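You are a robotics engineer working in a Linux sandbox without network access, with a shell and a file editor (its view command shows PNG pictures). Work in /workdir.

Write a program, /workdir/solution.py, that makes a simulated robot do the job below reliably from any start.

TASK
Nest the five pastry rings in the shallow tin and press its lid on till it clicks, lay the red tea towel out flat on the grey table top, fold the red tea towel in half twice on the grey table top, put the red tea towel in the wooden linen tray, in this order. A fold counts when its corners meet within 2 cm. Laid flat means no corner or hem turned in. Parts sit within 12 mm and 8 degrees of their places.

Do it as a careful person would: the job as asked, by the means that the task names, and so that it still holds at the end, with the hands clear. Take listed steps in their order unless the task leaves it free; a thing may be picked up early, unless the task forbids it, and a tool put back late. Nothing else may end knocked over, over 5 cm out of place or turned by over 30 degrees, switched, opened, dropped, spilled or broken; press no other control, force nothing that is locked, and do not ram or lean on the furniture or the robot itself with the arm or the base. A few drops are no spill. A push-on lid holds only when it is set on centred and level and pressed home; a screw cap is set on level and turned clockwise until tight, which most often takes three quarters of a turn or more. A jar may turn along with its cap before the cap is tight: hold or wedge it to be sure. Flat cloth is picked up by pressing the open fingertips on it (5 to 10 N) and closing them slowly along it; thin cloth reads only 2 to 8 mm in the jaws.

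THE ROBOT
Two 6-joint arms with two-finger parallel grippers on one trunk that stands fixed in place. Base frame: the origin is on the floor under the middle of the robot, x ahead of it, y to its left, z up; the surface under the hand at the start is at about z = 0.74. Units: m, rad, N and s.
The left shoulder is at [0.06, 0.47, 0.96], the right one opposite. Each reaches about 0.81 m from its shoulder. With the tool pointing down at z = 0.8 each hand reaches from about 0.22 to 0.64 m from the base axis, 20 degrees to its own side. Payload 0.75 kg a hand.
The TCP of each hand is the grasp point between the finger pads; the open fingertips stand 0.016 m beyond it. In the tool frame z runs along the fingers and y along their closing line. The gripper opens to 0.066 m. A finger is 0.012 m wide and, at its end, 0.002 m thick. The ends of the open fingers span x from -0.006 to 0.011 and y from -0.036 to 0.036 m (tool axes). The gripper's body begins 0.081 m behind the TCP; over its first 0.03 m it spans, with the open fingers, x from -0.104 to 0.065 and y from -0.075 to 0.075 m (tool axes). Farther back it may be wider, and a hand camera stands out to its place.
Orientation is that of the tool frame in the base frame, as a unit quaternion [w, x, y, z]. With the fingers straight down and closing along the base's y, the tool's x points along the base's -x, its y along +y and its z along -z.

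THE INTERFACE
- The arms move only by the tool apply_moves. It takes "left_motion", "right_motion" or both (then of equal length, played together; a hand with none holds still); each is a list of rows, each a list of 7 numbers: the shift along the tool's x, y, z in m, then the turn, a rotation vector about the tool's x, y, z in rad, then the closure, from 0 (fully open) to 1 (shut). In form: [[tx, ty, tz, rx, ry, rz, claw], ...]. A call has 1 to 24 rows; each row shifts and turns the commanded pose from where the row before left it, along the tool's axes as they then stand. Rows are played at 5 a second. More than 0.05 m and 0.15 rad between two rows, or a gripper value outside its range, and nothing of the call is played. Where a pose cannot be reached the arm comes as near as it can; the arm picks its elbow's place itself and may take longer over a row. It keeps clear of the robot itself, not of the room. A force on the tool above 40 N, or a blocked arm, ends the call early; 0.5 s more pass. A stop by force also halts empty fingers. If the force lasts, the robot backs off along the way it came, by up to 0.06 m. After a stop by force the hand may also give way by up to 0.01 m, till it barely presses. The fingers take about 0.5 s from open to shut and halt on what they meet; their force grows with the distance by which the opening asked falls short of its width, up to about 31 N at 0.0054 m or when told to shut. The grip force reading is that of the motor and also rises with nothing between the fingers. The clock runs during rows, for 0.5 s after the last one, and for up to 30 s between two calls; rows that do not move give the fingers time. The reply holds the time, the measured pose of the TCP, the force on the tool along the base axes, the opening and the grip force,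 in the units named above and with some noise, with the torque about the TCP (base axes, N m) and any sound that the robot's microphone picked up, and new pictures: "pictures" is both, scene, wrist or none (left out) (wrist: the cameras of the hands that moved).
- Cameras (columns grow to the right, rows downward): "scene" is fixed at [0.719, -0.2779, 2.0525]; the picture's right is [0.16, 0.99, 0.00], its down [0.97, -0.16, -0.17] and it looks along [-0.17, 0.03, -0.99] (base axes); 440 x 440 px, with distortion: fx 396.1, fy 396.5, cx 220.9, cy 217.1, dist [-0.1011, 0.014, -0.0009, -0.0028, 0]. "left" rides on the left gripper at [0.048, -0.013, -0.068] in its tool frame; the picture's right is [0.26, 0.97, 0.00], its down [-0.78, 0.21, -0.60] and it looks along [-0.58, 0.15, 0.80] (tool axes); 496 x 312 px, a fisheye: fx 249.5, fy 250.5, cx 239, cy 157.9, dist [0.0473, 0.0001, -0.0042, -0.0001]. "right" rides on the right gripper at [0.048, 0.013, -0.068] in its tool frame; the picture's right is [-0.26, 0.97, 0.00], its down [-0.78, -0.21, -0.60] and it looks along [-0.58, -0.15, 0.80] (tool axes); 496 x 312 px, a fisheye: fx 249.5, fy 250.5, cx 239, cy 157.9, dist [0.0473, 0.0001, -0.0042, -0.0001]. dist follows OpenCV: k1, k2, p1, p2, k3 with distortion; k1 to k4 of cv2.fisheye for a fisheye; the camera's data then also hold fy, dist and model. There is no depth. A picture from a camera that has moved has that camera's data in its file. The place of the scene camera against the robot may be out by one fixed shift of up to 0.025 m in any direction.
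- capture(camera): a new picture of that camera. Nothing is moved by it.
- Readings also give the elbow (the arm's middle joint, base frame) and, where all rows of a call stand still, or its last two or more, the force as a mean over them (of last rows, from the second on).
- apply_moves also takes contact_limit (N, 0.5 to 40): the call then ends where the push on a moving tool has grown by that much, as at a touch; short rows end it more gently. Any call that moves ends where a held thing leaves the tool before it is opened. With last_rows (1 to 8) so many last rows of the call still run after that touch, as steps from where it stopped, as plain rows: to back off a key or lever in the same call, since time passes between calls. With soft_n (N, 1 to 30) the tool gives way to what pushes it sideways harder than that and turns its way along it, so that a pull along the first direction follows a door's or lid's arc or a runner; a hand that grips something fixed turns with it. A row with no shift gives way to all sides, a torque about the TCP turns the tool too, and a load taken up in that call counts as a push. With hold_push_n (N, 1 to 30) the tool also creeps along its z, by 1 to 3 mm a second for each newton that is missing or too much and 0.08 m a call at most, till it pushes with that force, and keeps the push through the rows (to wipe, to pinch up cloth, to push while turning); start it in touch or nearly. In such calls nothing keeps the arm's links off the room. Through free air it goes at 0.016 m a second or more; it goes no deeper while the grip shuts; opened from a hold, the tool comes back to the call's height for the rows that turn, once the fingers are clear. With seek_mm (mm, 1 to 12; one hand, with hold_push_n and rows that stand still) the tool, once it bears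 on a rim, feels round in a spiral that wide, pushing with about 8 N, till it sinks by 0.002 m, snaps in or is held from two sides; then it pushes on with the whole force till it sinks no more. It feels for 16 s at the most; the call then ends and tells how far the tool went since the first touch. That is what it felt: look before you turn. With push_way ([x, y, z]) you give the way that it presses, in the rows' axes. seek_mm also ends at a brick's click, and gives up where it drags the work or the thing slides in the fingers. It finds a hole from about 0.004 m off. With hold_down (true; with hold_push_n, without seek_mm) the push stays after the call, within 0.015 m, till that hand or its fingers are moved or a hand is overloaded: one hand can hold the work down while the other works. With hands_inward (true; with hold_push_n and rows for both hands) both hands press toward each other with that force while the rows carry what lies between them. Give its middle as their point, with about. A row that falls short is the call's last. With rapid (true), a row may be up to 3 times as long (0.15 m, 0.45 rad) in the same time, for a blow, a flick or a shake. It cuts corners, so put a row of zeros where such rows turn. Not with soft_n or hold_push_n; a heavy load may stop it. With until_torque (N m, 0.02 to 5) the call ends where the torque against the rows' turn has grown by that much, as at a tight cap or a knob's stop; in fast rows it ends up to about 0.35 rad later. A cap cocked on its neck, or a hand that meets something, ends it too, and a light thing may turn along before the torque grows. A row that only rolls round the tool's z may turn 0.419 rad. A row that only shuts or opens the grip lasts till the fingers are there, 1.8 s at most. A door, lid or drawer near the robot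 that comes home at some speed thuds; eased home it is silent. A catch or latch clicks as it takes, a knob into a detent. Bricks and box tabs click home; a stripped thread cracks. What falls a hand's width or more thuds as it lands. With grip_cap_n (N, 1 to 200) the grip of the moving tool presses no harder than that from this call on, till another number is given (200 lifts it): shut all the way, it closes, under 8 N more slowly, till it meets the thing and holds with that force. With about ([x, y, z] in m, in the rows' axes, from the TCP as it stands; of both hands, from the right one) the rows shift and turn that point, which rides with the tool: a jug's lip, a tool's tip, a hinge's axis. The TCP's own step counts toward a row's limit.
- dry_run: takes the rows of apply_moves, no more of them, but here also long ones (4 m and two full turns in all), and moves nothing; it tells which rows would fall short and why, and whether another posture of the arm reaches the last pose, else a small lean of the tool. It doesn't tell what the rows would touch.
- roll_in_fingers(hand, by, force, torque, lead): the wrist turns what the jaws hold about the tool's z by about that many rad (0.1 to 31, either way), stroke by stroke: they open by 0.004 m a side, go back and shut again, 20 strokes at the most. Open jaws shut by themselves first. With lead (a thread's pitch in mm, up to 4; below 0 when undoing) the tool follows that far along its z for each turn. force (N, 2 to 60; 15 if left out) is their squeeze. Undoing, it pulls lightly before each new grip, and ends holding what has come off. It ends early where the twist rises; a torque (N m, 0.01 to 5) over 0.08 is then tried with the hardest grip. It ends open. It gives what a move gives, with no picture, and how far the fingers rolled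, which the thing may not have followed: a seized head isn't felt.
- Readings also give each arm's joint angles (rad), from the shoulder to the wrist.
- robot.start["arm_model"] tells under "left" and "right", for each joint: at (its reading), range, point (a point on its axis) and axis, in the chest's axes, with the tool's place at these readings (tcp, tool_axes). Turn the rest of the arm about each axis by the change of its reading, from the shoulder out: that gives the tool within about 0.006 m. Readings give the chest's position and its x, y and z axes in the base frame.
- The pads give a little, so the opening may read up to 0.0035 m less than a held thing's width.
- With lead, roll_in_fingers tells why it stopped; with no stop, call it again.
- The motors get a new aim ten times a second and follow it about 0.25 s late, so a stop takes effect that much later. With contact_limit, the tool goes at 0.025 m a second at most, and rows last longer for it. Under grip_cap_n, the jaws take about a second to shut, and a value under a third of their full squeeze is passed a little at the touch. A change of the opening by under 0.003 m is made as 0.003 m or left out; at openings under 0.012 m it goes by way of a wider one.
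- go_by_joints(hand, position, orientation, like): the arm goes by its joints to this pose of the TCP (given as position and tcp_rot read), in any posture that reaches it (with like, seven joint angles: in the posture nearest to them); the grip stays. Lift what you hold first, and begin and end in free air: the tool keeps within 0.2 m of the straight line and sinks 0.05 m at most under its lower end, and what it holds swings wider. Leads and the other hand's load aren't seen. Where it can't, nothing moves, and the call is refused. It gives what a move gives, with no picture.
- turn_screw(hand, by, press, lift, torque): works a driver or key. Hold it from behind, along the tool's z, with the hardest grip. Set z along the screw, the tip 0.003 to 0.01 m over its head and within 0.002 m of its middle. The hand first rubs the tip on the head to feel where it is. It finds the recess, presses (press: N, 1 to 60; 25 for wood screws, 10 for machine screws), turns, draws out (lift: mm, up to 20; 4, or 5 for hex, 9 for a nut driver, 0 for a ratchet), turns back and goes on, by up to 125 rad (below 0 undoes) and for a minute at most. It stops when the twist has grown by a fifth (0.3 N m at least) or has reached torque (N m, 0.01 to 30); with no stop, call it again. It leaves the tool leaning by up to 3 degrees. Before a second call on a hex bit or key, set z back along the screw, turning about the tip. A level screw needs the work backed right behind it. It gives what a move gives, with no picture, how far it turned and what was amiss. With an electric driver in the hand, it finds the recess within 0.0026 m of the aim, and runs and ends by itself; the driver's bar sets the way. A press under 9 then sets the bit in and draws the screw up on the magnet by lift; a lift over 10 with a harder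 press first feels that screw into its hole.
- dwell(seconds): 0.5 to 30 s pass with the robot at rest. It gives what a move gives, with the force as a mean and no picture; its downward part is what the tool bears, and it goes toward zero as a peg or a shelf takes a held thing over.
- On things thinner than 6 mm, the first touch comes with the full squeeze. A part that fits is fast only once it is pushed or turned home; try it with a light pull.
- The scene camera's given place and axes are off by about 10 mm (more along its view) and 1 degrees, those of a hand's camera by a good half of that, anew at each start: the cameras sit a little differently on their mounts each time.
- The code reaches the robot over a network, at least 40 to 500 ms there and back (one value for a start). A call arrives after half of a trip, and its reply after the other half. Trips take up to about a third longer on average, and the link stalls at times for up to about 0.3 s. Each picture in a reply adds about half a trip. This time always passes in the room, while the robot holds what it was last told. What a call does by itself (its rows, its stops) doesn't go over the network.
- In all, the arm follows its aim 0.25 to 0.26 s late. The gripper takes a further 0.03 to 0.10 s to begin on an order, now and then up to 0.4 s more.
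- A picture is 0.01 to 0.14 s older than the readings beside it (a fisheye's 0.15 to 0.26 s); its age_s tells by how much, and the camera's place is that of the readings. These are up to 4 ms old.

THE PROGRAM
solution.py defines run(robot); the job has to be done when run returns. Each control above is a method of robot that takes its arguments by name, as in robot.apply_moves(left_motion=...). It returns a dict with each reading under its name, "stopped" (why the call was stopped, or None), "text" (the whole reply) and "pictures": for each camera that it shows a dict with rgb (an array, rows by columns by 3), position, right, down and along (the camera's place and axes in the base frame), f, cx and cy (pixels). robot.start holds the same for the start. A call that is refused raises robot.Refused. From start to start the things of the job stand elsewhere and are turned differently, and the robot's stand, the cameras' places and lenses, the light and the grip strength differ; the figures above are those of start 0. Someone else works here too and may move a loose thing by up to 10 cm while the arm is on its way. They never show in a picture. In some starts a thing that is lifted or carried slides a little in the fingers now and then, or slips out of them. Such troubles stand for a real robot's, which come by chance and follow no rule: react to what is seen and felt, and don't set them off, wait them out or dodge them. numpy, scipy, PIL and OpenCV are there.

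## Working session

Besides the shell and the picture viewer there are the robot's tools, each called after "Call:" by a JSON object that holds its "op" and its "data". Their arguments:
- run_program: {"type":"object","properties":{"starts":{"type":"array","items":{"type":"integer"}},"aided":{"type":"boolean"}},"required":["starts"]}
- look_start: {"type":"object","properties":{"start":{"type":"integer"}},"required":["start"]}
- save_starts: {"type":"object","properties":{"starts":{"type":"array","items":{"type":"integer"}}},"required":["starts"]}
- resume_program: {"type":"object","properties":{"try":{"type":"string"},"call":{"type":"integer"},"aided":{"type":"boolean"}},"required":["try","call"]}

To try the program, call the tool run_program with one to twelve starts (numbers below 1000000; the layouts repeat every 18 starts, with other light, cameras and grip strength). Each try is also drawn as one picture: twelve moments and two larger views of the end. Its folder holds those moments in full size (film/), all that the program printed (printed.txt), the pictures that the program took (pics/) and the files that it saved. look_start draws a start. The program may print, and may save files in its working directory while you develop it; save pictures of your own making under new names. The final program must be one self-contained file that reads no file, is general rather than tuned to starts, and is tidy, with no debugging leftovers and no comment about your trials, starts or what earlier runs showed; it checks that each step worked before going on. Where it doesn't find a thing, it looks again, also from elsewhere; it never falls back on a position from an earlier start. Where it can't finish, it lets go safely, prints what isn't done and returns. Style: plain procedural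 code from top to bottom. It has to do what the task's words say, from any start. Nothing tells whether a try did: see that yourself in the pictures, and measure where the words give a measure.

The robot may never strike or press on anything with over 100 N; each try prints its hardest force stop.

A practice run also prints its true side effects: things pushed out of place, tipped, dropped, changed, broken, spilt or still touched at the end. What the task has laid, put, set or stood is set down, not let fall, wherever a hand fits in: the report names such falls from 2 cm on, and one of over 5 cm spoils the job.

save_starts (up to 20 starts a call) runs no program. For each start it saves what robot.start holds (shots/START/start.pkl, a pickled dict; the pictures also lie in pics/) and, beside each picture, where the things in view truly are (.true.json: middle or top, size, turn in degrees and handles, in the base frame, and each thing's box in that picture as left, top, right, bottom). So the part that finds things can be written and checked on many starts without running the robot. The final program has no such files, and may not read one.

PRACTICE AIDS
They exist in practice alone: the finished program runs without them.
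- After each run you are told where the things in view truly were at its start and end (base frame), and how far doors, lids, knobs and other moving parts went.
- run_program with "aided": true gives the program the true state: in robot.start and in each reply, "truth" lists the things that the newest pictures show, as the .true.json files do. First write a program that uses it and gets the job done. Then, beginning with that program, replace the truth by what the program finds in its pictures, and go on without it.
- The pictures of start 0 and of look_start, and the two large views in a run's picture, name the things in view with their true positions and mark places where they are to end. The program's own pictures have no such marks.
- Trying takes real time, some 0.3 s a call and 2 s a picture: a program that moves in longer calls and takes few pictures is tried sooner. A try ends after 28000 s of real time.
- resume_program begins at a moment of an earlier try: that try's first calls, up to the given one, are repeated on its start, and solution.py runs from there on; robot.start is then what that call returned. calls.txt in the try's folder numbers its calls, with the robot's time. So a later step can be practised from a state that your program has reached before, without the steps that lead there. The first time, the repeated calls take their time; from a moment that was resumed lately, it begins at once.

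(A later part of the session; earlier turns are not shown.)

View /workdir/v/a.png

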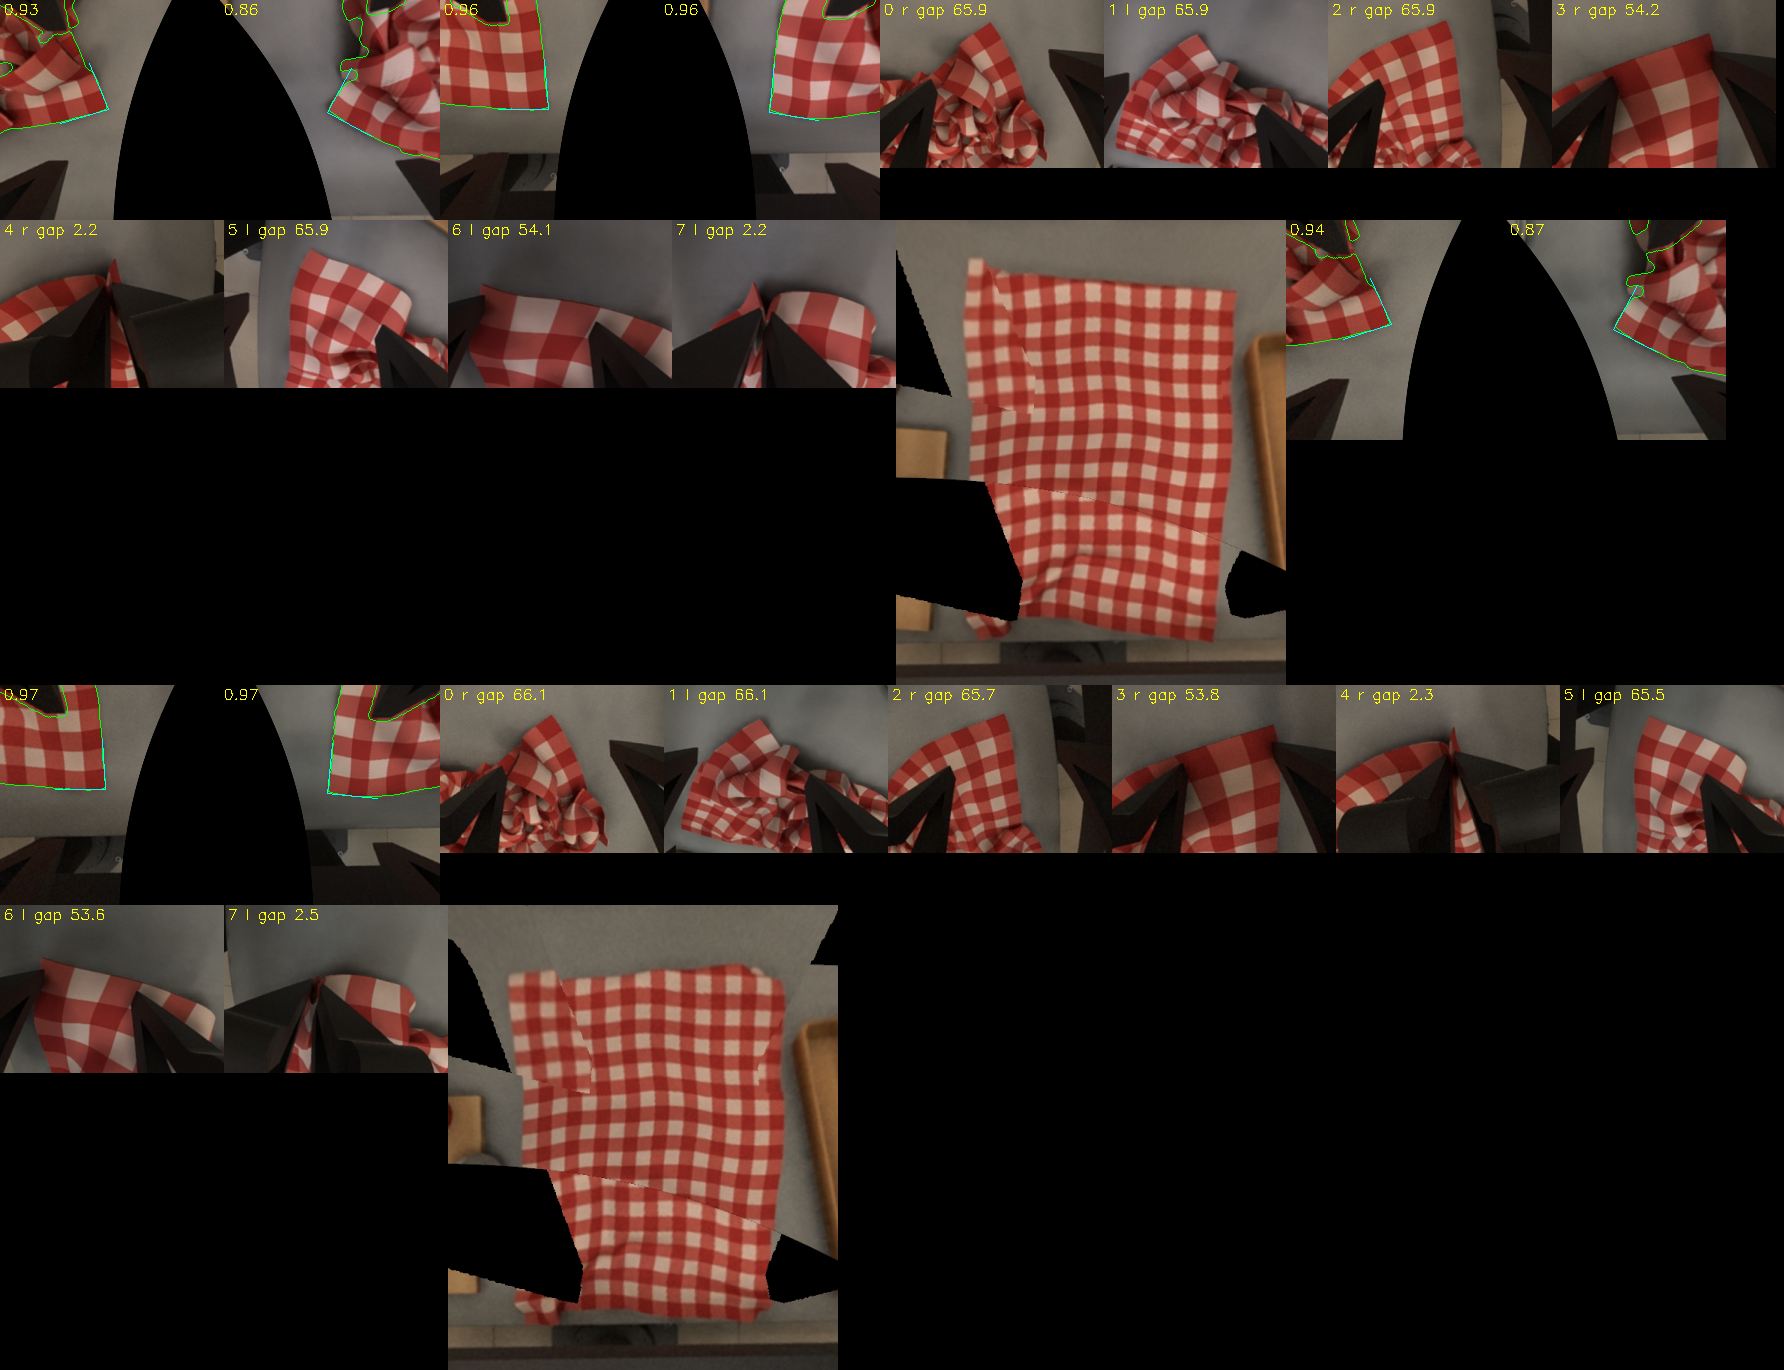

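```bash
cd /workdir && ls && wc -l src/* exp/*.py && cat src/10_base.py src/20_motion.py
```

```text
__pycache__
ba.py
build.sh
cal
cam.py
exp
last.sh
lib.py
mont.py
pics
pics.py
runs
shots
solution.py
src
start0
t1.py
t10.py
t11.py
t2.py
t20.py
t21.py
t22.py
t23.py
t24.py
t25.py
t26.py
t3.py
t4.py
t5.py
t6.py
t7.py
t8.py
t9.py
tab.py
up.py
v
viz.py
  156 src/10_base.py
  119 src/20_motion.py
   75 src/30_camera.py
  141 src/40_calib.py
   58 exp/base0.py
  106 exp/base1.py
   71 exp/cloth0.py
  163 exp/cloth1.py
   53 exp/dev.py
   27 exp/e1.py
   16 exp/e10.py
   24 exp/e11.py
   32 exp/e12.py
   41 exp/e13.py
   37 exp/e2.py
   26 exp/e3.py
   31 exp/e4.py
   31 exp/e5.py
   34 exp/e6.py
   13 exp/e7.py
    5 exp/e8.py
   27 exp/e9.py
 1286 total
"""Nest the pastry rings in the tin, press its lid on, then spread, fold and put away the tea towel."""
import cv2
import numpy as np
from scipy import ndimage, sparse
from scipy.linalg import block_diag
from scipy.optimize import least_squares
from scipy.sparse.csgraph import connected_components
from scipy.spatial.transform import Rotation

HANDS = ('left', 'right')
SIDE = {'left': 1.0, 'right': -1.0}
UP = np.array([0.0, 0.0, 1.0])
JAW = 0.066                 # widest opening
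TIP = 0.016                 # fingertips beyond the TCP
UPPER_ARM = np.array([0.05955, 0.0, 0.3])
FOREARM = 0.3
WRIST = 0.1998
JOINT_LOW = np.array([-2.9, -1.7, 0.25, -2.9, 0.25, -2.9])
JOINT_HIGH = np.array([2.9, 1.195, 3.0, 2.9, 2.15, 2.9])
MID_POSTURE = np.array([0.7, 0.4, 1.4, 0.0, 1.4, 0.7])

S = {}                      # what is known about the robot and the table right now


class Trouble(Exception):
    """A step could not be done."""


# ---------------------------------------------------------------- geometry

def unit(v):
    v = np.asarray(v, float)
    return v / np.maximum(np.linalg.norm(v, axis=-1, keepdims=True), 1e-12)


def norm(v):
    return np.linalg.norm(v, axis=-1)


def rot(v):
    return cv2.Rodrigues(np.asarray(v, float))[0]


def rotvec(R):
    return Rotation.from_matrix(R).as_rotvec()


def rot_z(a):
    c, s = np.cos(a), np.sin(a)
    return np.array([[c, -s, 0], [s, c, 0], [0, 0, 1.0]])


def rot_y(a):
    c, s = np.cos(a), np.sin(a)
    return np.array([[c, 0, s], [0, 1.0, 0], [-s, 0, c]])


def swing(a, b):
    """The smallest turn that takes direction a to direction b."""
    axis = np.cross(a, b)
    return rot(unit(axis) * np.arctan2(norm(axis), np.dot(a, b)))


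def degrees_between(a, b):
    return np.degrees(np.arccos(np.clip(unit(a) @ unit(b), -1, 1)))


def heading(v):
    return np.degrees(np.arctan2(v[1], v[0]))


def level(degrees):
    """The level direction with this heading."""
    return np.array([np.cos(np.radians(degrees)), np.sin(np.radians(degrees)), 0.0])


def at_height(p, z):
    return np.array([p[0], p[1], z])


def hand_axes(yaw=0.0, tilt=0.0, roll=0.0):
    """Fingers down and camera facing heading yaw; tilt swings the fingertips forward (degrees)."""
    return rot_z(np.radians(yaw)) @ rot_y(-np.radians(tilt)) @ rot([np.radians(roll), 0, 0]) @ np.diag([-1.0, 1.0, -1.0])


# ---------------------------------------------------------------- arm model

def shoulder(h):
    return np.array([0.06, 0.47 * SIDE[h], 0.96])


def forward(h, q):
    """Tool pose of the ideal arm at joint angles q."""
    s = -SIDE[h]
    upper = rot_z(s * q[0]) @ rot_y(q[1])
    fore = upper @ rot_y(q[2])
    R = fore @ rot_z(s * q[3]) @ rot_y(q[4]) @ rot_z(s * q[5])
    return shoulder(h) + upper @ UPPER_ARM + FOREARM * fore[:, 2] + WRIST * R[:, 2], R


def inverse(h, p, R):
    """Joint angles of the ideal arm, elbow up; the arm is stretched toward a pose that is too far."""
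    s = -SIDE[h]
    w = p - WRIST * R[:, 2] - shoulder(h)
    turn = np.arctan2(w[1], w[0])
    length, crook = norm(UPPER_ARM), np.arctan2(UPPER_ARM[0], UPPER_ARM[2])
    bend = np.arccos(np.clip((w @ w - length ** 2 - FOREARM ** 2) / (2 * length * FOREARM), -1, 1))
    lean = np.arctan2(np.hypot(w[0], w[1]), w[2]) - np.arctan2(FOREARM * np.sin(bend), length + FOREARM * np.cos(bend))
    M = (rot_z(turn) @ rot_y(lean + bend)).T @ R
    return np.array([s * turn, lean - crook, bend + crook, s * np.arctan2(M[1, 2], M[0, 2]),
                     np.arccos(np.clip(M[2, 2], -1, 1)), s * np.arctan2(M[2, 1], -M[2, 0])])


def true_tool(h, q, errors):
    """Tool pose at read joint angles q. errors: joint zeros, camera mount, arm base, joint gains (6 each)."""
    p, R = forward(h, q + errors[:6] + errors[18:24] * (q - MID_POSTURE))
    B = rot(errors[15:18])
    return shoulder(h) + errors[12:15] + B @ (p - shoulder(h)), B @ R


def true_camera(h, q, errors):
    p, R = true_tool(h, q, errors)
    place, axes = S['mount'][h]
    return p + R @ (place + errors[6:9]), R @ rot(errors[9:12]) @ axes


def joints_for(h, p, R):
    """The joint readings at which the tool truly has this pose."""
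    e = S['errors'][h]
    B = rot(e[15:18])
    q = inverse(h, shoulder(h) + B.T @ (p - shoulder(h) - e[12:15]), B.T @ R)
    return (q - e[:6] + e[18:24] * MID_POSTURE) / (1 + e[18:24])


def slack(h, p, R):
    """How far the joints stay from their ends at this pose (rad); below 0 it is out of reach."""
    q = joints_for(h, p, R)
    return min(np.min(q - JOINT_LOW), np.min(JOINT_HIGH - q))


def read_pose(h):
    w, x, y, z = S['reading'][h + '_tcp_rot']
    return np.array(S['reading'][h + '_position'], float), Rotation.from_quat([x, y, z, w]).as_matrix()


def read_joints(h):
    return inverse(h, *read_pose(h))


def tool(h):
    """Where the tool truly is."""
    return true_tool(h, read_joints(h), S['errors'][h])


def gap(h):
    return S['reading'][h + '_finger_gap']


# ---------------------------------------------------------------- moving

def call(control, **arguments):
    reply = getattr(S['robot'], control)(**arguments)
    S['reading'] = {**S['reading'], **reply}
    return reply


def play(paths, claws=None, pictures=None, **options):
    """Send the hands through lists of commanded poses, one pose a row. Returns the last reply."""
    count = len(next(iter(paths.values())))
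    for first in range(0, count, 24):
        motions = {}
        for h, poses in paths.items():
            rows = []
            for k in range(first, min(first + 24, count)):
                (p0, R0), (p, R) = S['command'][h], poses[k]
                if claws and h in claws:
                    S['claw'][h] = float(np.clip(claws[h][k], 0, 1))
                rows.append([float(v) for v in (*(R0.T @ (p - p0)), *rotvec(R0.T @ R), S['claw'][h])])
                S['command'][h] = (p, R)
            motions[h + '_motion'] = rows
        if pictures and first + 24 >= count:
            options['pictures'] = pictures
        reply = call('apply_moves', **motions, **options)
        if reply['stopped'] or 'out of reach' in reply['text']:
            print('a move fell short:', reply['stopped'] or 'out of reach')
            for h in paths:
                S['command'][h] = read_pose(h)
                S['adrift'].add(h)
            break
    return reply


def between(a, b, t):
    return a[0] + t * (b[0] - a[0]), a[1] @ rot(t * rotvec(a[1].T @ b[1]))


def eased(routes, speed, spin=0.6):
    """Rows along routes of commanded poses, with a soft start and end so that the arm does not overshoot."""
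    cost = np.max([[max(norm(b[0] - a[0]) / speed, norm(rotvec(a[1].T @ b[1])) / spin, 1e-6)
                    for a, b in zip(route, route[1:])] for route in routes.values()], axis=0)
    marks = np.r_[0, np.cumsum(cost)] / 0.2
    for count in range(1, 400):
        k = np.arange(count)
        pace = np.minimum(1.0, np.minimum((k + 1) / 2.5, ((count - k) / 4.0) ** 1.5))
        if pace.sum() >= marks[-1]:
            break
    places = np.interp(np.cumsum(pace) / pace.sum() * marks[-1], marks, np.arange(len(marks)))
    index = np.minimum(places.astype(int), len(cost) - 1)
    return {h: [between(route[i], route[i + 1], t - i) for i, t in zip(index, places)] for h, route in routes.items()}


def friction_lead(h, q, ways):
    """How far the command must lie beyond q for the joints to get there, moving these ways (-1 to 1)."""
    load = 1.0 + 2.6 * np.sin(q[1]) + 1.0 * np.sin(q[1] + q[2])
    rising = np.array([-0.006, -0.008 * load, -0.008, -0.006, -0.007, -0.006])
    sinking = np.array([0.006, 0.007, 0.012, 0.006, 0.007, 0.006])
    share = (np.clip(ways, -1, 1) + 1) / 2
    learned = S['lead'][h]
    return (1 - share) * (rising + learned[0]) + share * (sinking + learned[1])


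def travel(ways, speed=0.22, claws=None, rest=0, **options):
    """Take the hands through lists of true poses (of equal length)."""
    routes, ends = {}, {}
    for h, poses in ways.items():
        before, last = read_joints(h), tool(h)
        routes[h] = [S['command'][h]]
        for pose in poses:
            q = joints_for(h, *pose)
            share = min(1.0, 0.03 / max(norm(pose[0] - last[0]), 0.2 * norm(rotvec(last[1].T @ pose[1])), 1e-6))
            near = before if share == 1.0 else joints_for(h, *between(pose, last, share))
            way = np.clip((q - near) / 0.0012, -1, 1)
            routes[h].append(forward(h, q + friction_lead(h, q, way)))
            before, last = q, pose
        ends[h] = (q, way)
    paths = {h: path + path[-1:] * rest for h, path in eased(routes, speed).items()}
    count = len(next(iter(paths.values())))
    reply = play(paths, {h: [c] * count for h, c in (claws or {}).items()}, **options)
    S['last aim'] = ends
    return reply


def move(h, p, R, claw=None, **options):
    return travel({h: [(np.asarray(p, float), R)]}, claws=None if claw is None else {h: claw}, **options)


def settle(h, p, R, within=0.0008, tries=3, **options):
    """Move through free air, then take up what the joints' friction has left over."""
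    for _ in range(tries):
        reply = move(h, p, R, **{'speed': 0.1, **options})
        q, way = S['last aim'][h]
        miss = np.clip(q - read_joints(h), -0.012, 0.012) * (np.abs(way) > 0.9)
        S['lead'][h] += np.array([np.where(way < 0, 0.7, 0.3), np.where(way > 0, 0.7, 0.3)]) * miss
        S['lead'][h] = np.clip(S['lead'][h], -0.025, 0.025)
        if norm(tool(h)[0] - p) < within:
            break
    return reply


def claw_for(width):
    return 1 - min(width, JAW) / JAW


def jaws(widths, rows=3, **options):
    """Open or shut the fingers gradually while the hands stay."""
    claws = {h: list(np.linspace(S['claw'][h], claw_for(w), rows + 1)[1:]) + [claw_for(w)] for h, w in widths.items()}
    return play({h: [S['command'][h]] * (rows + 1) for h in widths}, claws, **options)


def begin(robot):
    S.update(robot=robot, reading=dict(robot.start), adrift=set())
    S['command'] = {h: read_pose(h) for h in HANDS}
    S['claw'] = {h: claw_for(gap(h)) for h in HANDS}
    S['errors'] = {h: np.zeros(24) for h in HANDS}
    S['lead'] = {h: np.zeros((2, 6)) for h in HANDS}
```

```bash
cd /workdir && cat src/30_camera.py src/40_calib.py exp/dev.py build.sh last.sh
```

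```text
# ---------------------------------------------------------------- hand cameras

def camera_axes(picture):
    return Rotation.from_matrix(np.array([picture['right'], picture['down'], picture['along']], float).T).as_matrix()


def bearings(view, uv):
    """Directions, in the camera's axes, of pixels of a fisheye picture."""
    k = view['dist']
    x, y = (uv[..., 0] - view['cx']) / view['f'], (uv[..., 1] - view['cy']) / view['fy']
    r = np.maximum(np.hypot(x, y), 1e-9)
    angle = r
    for _ in range(5):
        a = angle * angle
        angle = r / (1 + a * (k[0] + a * (k[1] + a * (k[2] + a * k[3]))))
    return np.stack([np.sin(angle) * x / r, np.sin(angle) * y / r, np.cos(angle)], -1)


def project(view, points):
    """Pixels of points given in the base frame."""
    k = view['dist']
    c = (points - view['place']) @ view['axes']
    r = np.maximum(np.hypot(c[..., 0], c[..., 1]), 1e-9)
    angle = np.minimum(np.arctan2(r, c[..., 2]), 1.6)
    a = angle * angle
    scale = angle * (1 + a * (k[0] + a * (k[1] + a * (k[2] + a * k[3])))) / r
    return np.stack([view['f'] * scale * c[..., 0] + view['cx'], view['fy'] * scale * c[..., 1] + view['cy']], -1)


def on_plane(view, uv, z):
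    """Where the rays of these pixels meet the level plane at height z."""
    d = bearings(view, np.asarray(uv, float)) @ view['axes'].T
    return view['place'] + d * ((z - view['place'][2]) / np.minimum(d[..., 2], -1e-3))[..., None]


def sample(image, uv, outside=0):
    """Values of an image at pixels, interpolated."""
    flat = np.asarray(uv, np.float32).reshape(-1, 2)
    padded = np.resize(flat, ((len(flat) + 511) // 512, 512, 2))
    values = cv2.remap(image, padded, None, cv2.INTER_LINEAR, borderValue=(outside,) * 3)
    return values.reshape(-1, *image.shape[2:])[:len(flat)].reshape(uv.shape[:-1] + image.shape[2:])


def place_view(view):
    """Put a picture where its camera truly was."""
    h = view['hand']
    place, axes = S['mount'][h]
    R = camera_axes(view) @ axes.T
    view['q'] = inverse(h, view['position'] - R @ place, R)
    view['place'], view['axes'] = true_camera(h, view['q'], S['errors'][h])
    view['tool'] = true_tool(h, view['q'], S['errors'][h])
    return view


def raw_view(h, reply):
    if h not in reply.get('pictures', {}):
        reply = call('capture', camera=h)
    return dict(reply['pictures'][h], hand=h, read=read_pose(h), gap=gap(h))


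def tint(rgb):
    """Red and blue of each pixel against its green, as logarithms."""
    rgb = cv2.GaussianBlur(rgb.astype(np.float32), (0, 0), 0.7) + 6
    return np.log(rgb[..., [0, 2]] / rgb[..., 1:2])


def table_tint(views):
    """The tint of the grey table top: the commonest one near neutral."""
    tints = np.concatenate([tint(v['rgb'])[::4, ::4][v['rgb'][::4, ::4, 1] > 60] for v in views])
    middle = np.array([0.05, -0.05])
    for radius in (0.2, 0.15, 0.1, 0.07, 0.05, 0.05, 0.04, 0.04):
        middle = np.median(tints[norm(tints - middle) < radius], axis=0)
    return middle.astype(np.float32)


# ---------------------------------------------------------------- finding the arms' errors

SURVEY = {   # x, y, z, yaw, tilt, roll: varied views of the table in front of each arm
    'left': [(0.30, 0.36, 1.08, -15, 20, -30), (0.25, 0.26, 1.06, -60, 30, 10), (0.28, 0.14, 0.97, -65, 30, 30),
             (0.33, 0.13, 0.96, -60, 20, -15), (0.40, 0.12, 0.98, -80, -25, 10), (0.49, 0.12, 1.06, -35, 15, -5),
             (0.45, 0.13, 1.06, 40, -30, -25), (0.30, 0.13, 0.99, 35, -10, -30), (0.28, 0.14, 0.94, -5, 25, 30),
             (0.30, 0.20, 1.02, 0, -20, 0), (0.42, 0.24, 0.99, -10, -25, 0)],
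    'right': [(0.26, -0.48, 1.10, 10, 10, 30), (0.27, -0.38, 1.10, 85, 0, -30), (0.47, -0.39, 1.03, 55, 30, -30),
              (0.52, -0.24, 1.06, 55, -5, -20), (0.49, -0.22, 0.95, 85, -35, -30), (0.39, -0.18, 1.01, 65, 5, 25),
              (0.26, -0.22, 0.93, 50, 15, -30), (0.32, -0.20, 1.01, -45, -15, 30), (0.28, -0.37, 0.94, 25, 25, 25),
              (0.34, -0.42, 1.08, 0, -20, 0), (0.38, -0.20, 1.04, 0, -20, 0)]}
ERROR_SPREAD = np.r_[[0.03] * 6, [0.006] * 3, [0.01] * 3, [0.002] * 3, [0.003] * 3, [0.004] * 6]


def feature_tracks(views):
    """Features seen in three or more pictures: picture, point, bearing and size of each sighting."""
    sift = cv2.SIFT_create(contrastThreshold=0.02)
    found = []
    for view in views:
        grey = cv2.normalize(view['rgb'][:, :, 1], None, 0, 230, cv2.NORM_MINMAX)
        free = cv2.erode(1 - S['fingers'][view['hand']], np.ones((11, 11), np.uint8))
        points, codes = sift.detectAndCompute(grey, free)
        if codes is None:
            points, codes = [], np.zeros((0, 128), np.float32)
        uv = np.array([p.pt for p in points]).reshape(-1, 2) - 0.25
        found.append((bearings(view, uv), np.array([p.size for p in points]),
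                      np.sqrt(codes / codes.sum(1, keepdims=True))))
    first = np.cumsum([0] + [len(f[0]) for f in found])
    links = [np.zeros((0, 2), int)]
    for i, (rays_a, _, codes_a) in enumerate(found):
        for j, (rays_b, _, codes_b) in enumerate(found[:i]):
            if min(len(rays_a), len(rays_b)) < 12:
                continue
            distance = np.sqrt(np.maximum(2 - 2 * codes_a @ codes_b.T, 0))
            a, b = np.arange(len(rays_a)), distance.argmin(1)
            best = np.partition(distance, 1, axis=1)
            across = unit(np.cross(rays_a @ views[i]['axes'].T, views[j]['place'] - views[i]['place']))
            good = ((best[:, 0] < 0.78 * best[:, 1]) & (distance.argmin(0)[b] == a)
                    & (np.abs((across * (rays_b[b] @ views[j]['axes'].T)).sum(1)) < 0.22))
            a, b = a[good], b[good]
            if len(a) < 12:
                continue
            _, fits = cv2.findEssentialMat(rays_a[a, :2] / rays_a[a, 2:], rays_b[b, :2] / rays_b[b, 2:],
                                           np.eye(3), cv2.RANSAC, 0.999, 0.005)
            if fits is not None and fits.sum() >= 12:
                links.append(np.c_[first[i] + a, first[j] + b][fits.ravel() > 0])
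    links = np.concatenate(links)
    graph = sparse.coo_matrix((np.ones(len(links)), tuple(links.T)), shape=(first[-1], first[-1]))
    count, point = connected_components(graph, directed=False)
    picture = np.repeat(np.arange(len(views)), np.diff(first))
    pair = point * len(views) + picture
    keep = np.bincount(pair)[pair] == 1
    keep &= np.bincount(point[keep], minlength=count)[point] >= 3
    return (picture[keep], np.unique(point[keep], return_inverse=True)[1],
            np.concatenate([f[0] for f in found])[keep], np.concatenate([f[1] for f in found])[keep])


def summed(index, values, count):
    total = np.zeros((count,) + values.shape[1:])
    np.add.at(total, index, values)
    return total


def adjust(views, picture, point, ray, size):
    """Bundle adjustment of both arms' errors, a little play in each picture, and the features' places."""
    n, m = len(views), point.max() + 1
    spread = np.r_[ERROR_SPREAD, ERROR_SPREAD, np.tile([0.0006] * 3 + [0.002] * 3, n)]
    x = np.zeros(len(spread))
    slope = np.c_[np.zeros((6 * n, 48)), np.eye(6 * n)]
    X = None
    for scale in (30, 20, 20, 10, 10, 5, 5, 3, 2, 1.5, 1, 1, 0.7, 0.7):
        places, axes = np.zeros((n, 3)), np.zeros((n, 3, 3))
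        for i, view in enumerate(views):
            first = 24 * HANDS.index(view['hand'])
            errors, give = x[first:first + 24], x[48 + 6 * i:54 + 6 * i]
            p, R = true_camera(view['hand'], view['q'], errors)
            places[i], axes[i] = p + give[:3], rot(give[3:]) @ R
            for k in range(24 if scale in (30, 5) else 0):
                p1, R1 = true_camera(view['hand'], view['q'], errors + 1e-4 * np.eye(24)[k])
                slope[6 * i:6 * i + 6, first + k] = np.r_[p1 - p, rotvec(R1 @ R.T)] / 1e-4
        seen = np.einsum('nij,nj->ni', axes[picture], ray)
        if X is None:
            M = np.eye(3) - seen[:, :, None] * seen[:, None]
            X = np.linalg.solve(summed(point, M, m) + 1e-9 * np.eye(3),
                                summed(point, M @ places[picture][:, :, None], m))[:, :, 0]
        reach = X[point] - places[picture]
        u = unit(reach)
        miss = u - seen
        pixels = norm(miss) * views[0]['f']
        weight = (views[0]['f'] / (0.3 + 0.03 * size + 0.3 * scale)) ** 2 / (1 + (pixels / scale) ** 2)
        weight = (weight * (pixels < 4 * scale))[:, None, None]
        by_point = (np.eye(3) - u[:, :, None] * u[:, None]) / norm(reach)[:, None, None]
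        by_camera = np.concatenate([-by_point, np.cross(np.eye(3), seen[:, None])], 2)
        point_t, camera_t = weight * by_point, weight * by_camera.transpose(0, 2, 1)
        point_inverse = np.linalg.inv(summed(point, point_t @ by_point, m) + 10 * np.eye(3))
        point_pull = summed(point, point_t @ miss[:, :, None], m).ravel()
        coupling = np.zeros((n, 6, m, 3))
        coupling[picture, :, point] = camera_t @ by_point
        reduced = np.einsum('amj,mjk->amk', coupling.reshape(6 * n, m, 3), point_inverse).reshape(6 * n, -1)
        coupling = coupling.reshape(6 * n, -1)
        H = block_diag(*summed(picture, camera_t @ by_camera, n)) - reduced @ coupling.T
        g = summed(picture, camera_t @ miss[:, :, None], n).ravel() - reduced @ point_pull
        step = -np.linalg.solve(slope.T @ H @ slope + np.diag(spread ** -2.0), slope.T @ g + x / spread ** 2)
        x += step
        X -= (point_inverse @ (point_pull + coupling.T @ (slope @ step)).reshape(m, 3, 1))[:, :, 0]
    return x, X, pixels


def calibrate(views):
    """Work out from the survey's pictures where the tools and cameras truly are. True if they agree."""
    S['mount'], S['fingers'] = {}, {}
    for h in HANDS:
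        own = [v for v in views if v['hand'] == h]
        S['mount'][h] = (np.mean([v['read'][1].T @ (v['position'] - v['read'][0]) for v in own], 0),
                         Rotation.from_matrix([v['read'][1].T @ camera_axes(v) for v in own]).mean().as_matrix())
        brightest = np.percentile([v['rgb'].max(2) for v in own], 85, axis=0)
        S['fingers'][h] = (brightest < 0.4 * np.percentile(brightest, 85)).astype(np.uint8)
    picture, point, ray, size = feature_tracks([place_view(v) for v in views])
    if len(picture) < 300:
        return False
    x, _, pixels = adjust(views, picture, point, ray, size)
    S['errors'] = {'left': x[:24], 'right': x[24:48]}
    for view in views:
        place_view(view)
    well_tied = np.bincount(picture[pixels < 1.5], minlength=len(views)) > 20
    return all(sum(ok for ok, v in zip(well_tied, views) if v['hand'] == h) >= 6 for h in HANDS)


def survey():
    """Look at the table from many poses with both hands, and calibrate on these pictures."""
    views = []
    for lift in (0.0, 0.03):
        for k in range(len(SURVEY['left'])):
            poses = {h: [(np.array(SURVEY[h][k][:3]) + lift * UP, hand_axes(*SURVEY[h][k][3:]))] for h in HANDS}
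            reply = travel(poses, claws={h: 0.0 for h in HANDS}, rest=2, pictures='wrist')
            views += [raw_view(h, reply) for h in HANDS]
        if calibrate(views):
            return views
    raise Trouble('the hand cameras could not be calibrated')


# ---- development harness
import pickle, time, os
np.set_printoptions(precision=4, suppress=True, linewidth=200)
LOG = []
_call = call
def call(control, **arguments):
    reply = _call(control, **arguments)
    if control != 'capture':
        S['n'] = S.get('n', 0) + 1
    LOG.append(dict(control=control, n=S.get('n', 0), r={k: v for k, v in reply.items() if k != 'text'}, cmd=dict(S['command']), claw=dict(S['claw']), tag=S.get('tag', '')))
    return reply
def save(name='state'):
    pickle.dump({k: v for k, v in S.items() if k != 'robot'}, open(name + '.pkl', 'wb'))
    print('saved', name, 'at call', S.get('n'), 'clock', S['reading']['clock'])
def savelog():
    pickle.dump(LOG, open('log.pkl', 'wb'))
def restore(robot, path):
    S.update(pickle.load(open(path, 'rb')))
    S['robot'] = robot
    S['reading'] = {**S['reading'], **robot.start}
def show(h, p=None, tag=''):
    P, R = tool(h)
    r = S['reading']
    print(tag, h, r['clock'], 'at', P, '' if p is None else 'err %s' % np.round((P - p) * 1000, 1), 'F', r[h + '_contact_force'], 'gap', gap(h), r[h + '_grip_force'])
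def truth():
    r = call('capture', camera='scene')
    return {t['name']: t for t in r['truth']}
def start_number():
    return int(os.getcwd().split('start')[-1].split('_')[0])
def quick(robot):
    begin(robot)
    path = '/workdir/cal/%d.pkl' % start_number()
    if os.path.exists(path):
        S.update(pickle.load(open(path, 'rb')))
        return False
    S['views'] = survey()
    pickle.dump({k: S[k] for k in ('errors', 'mount', 'fingers', 'views')}, open(path, 'wb'))
    return True
def towel_truth(tag=''):
    t = truth().get('red tea towel')
    if t is None:
        print(tag, 'towel not in view'); return None
    c = np.array(t['own_corners'])
    print(tag, 'towel', c.round(3).tolist(), 'open', t['lies_open'], 'top', t['top_z'], 'sides', norm(c - np.roll(c, -1, 0)).round(3), {k: v for k, v in t.items() if k not in ('own_corners', 'corners', 'name', 'box', 'lies_open', 'top_z', 'centre')})
    return c
import builtins, sys
def print(*a, **k):
    if os.path.basename(os.path.dirname(os.getcwd())) == 'runs':
        with open('out.txt', 'a') as f: builtins.print('[%s]' % S.get('reading', {}).get('clock', 0), *a, file=f)
    else:
        builtins.print(*a, **k)
#!/bin/bash
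# build.sh [exp main]  -> solution.py
cd /workdir
if [ -n "$1" ]; then cat $(ls src/[0-8]*.py) exp/dev.py "$@" > solution.py; else cat src/*.py > solution.py; fi
cat $(ls src/[0-8]*.py) exp/dev.py > lib.py
python3 -m py_compile solution.py
#!/bin/bash
cd /workdir; n=$(ls runs | tail -1 | cut -c1-3); for d in runs/${n}_*; do echo "== $d $(tail -1 $d/calls.txt)"; cut -c1-${1:-200} $d/out.txt; done
```

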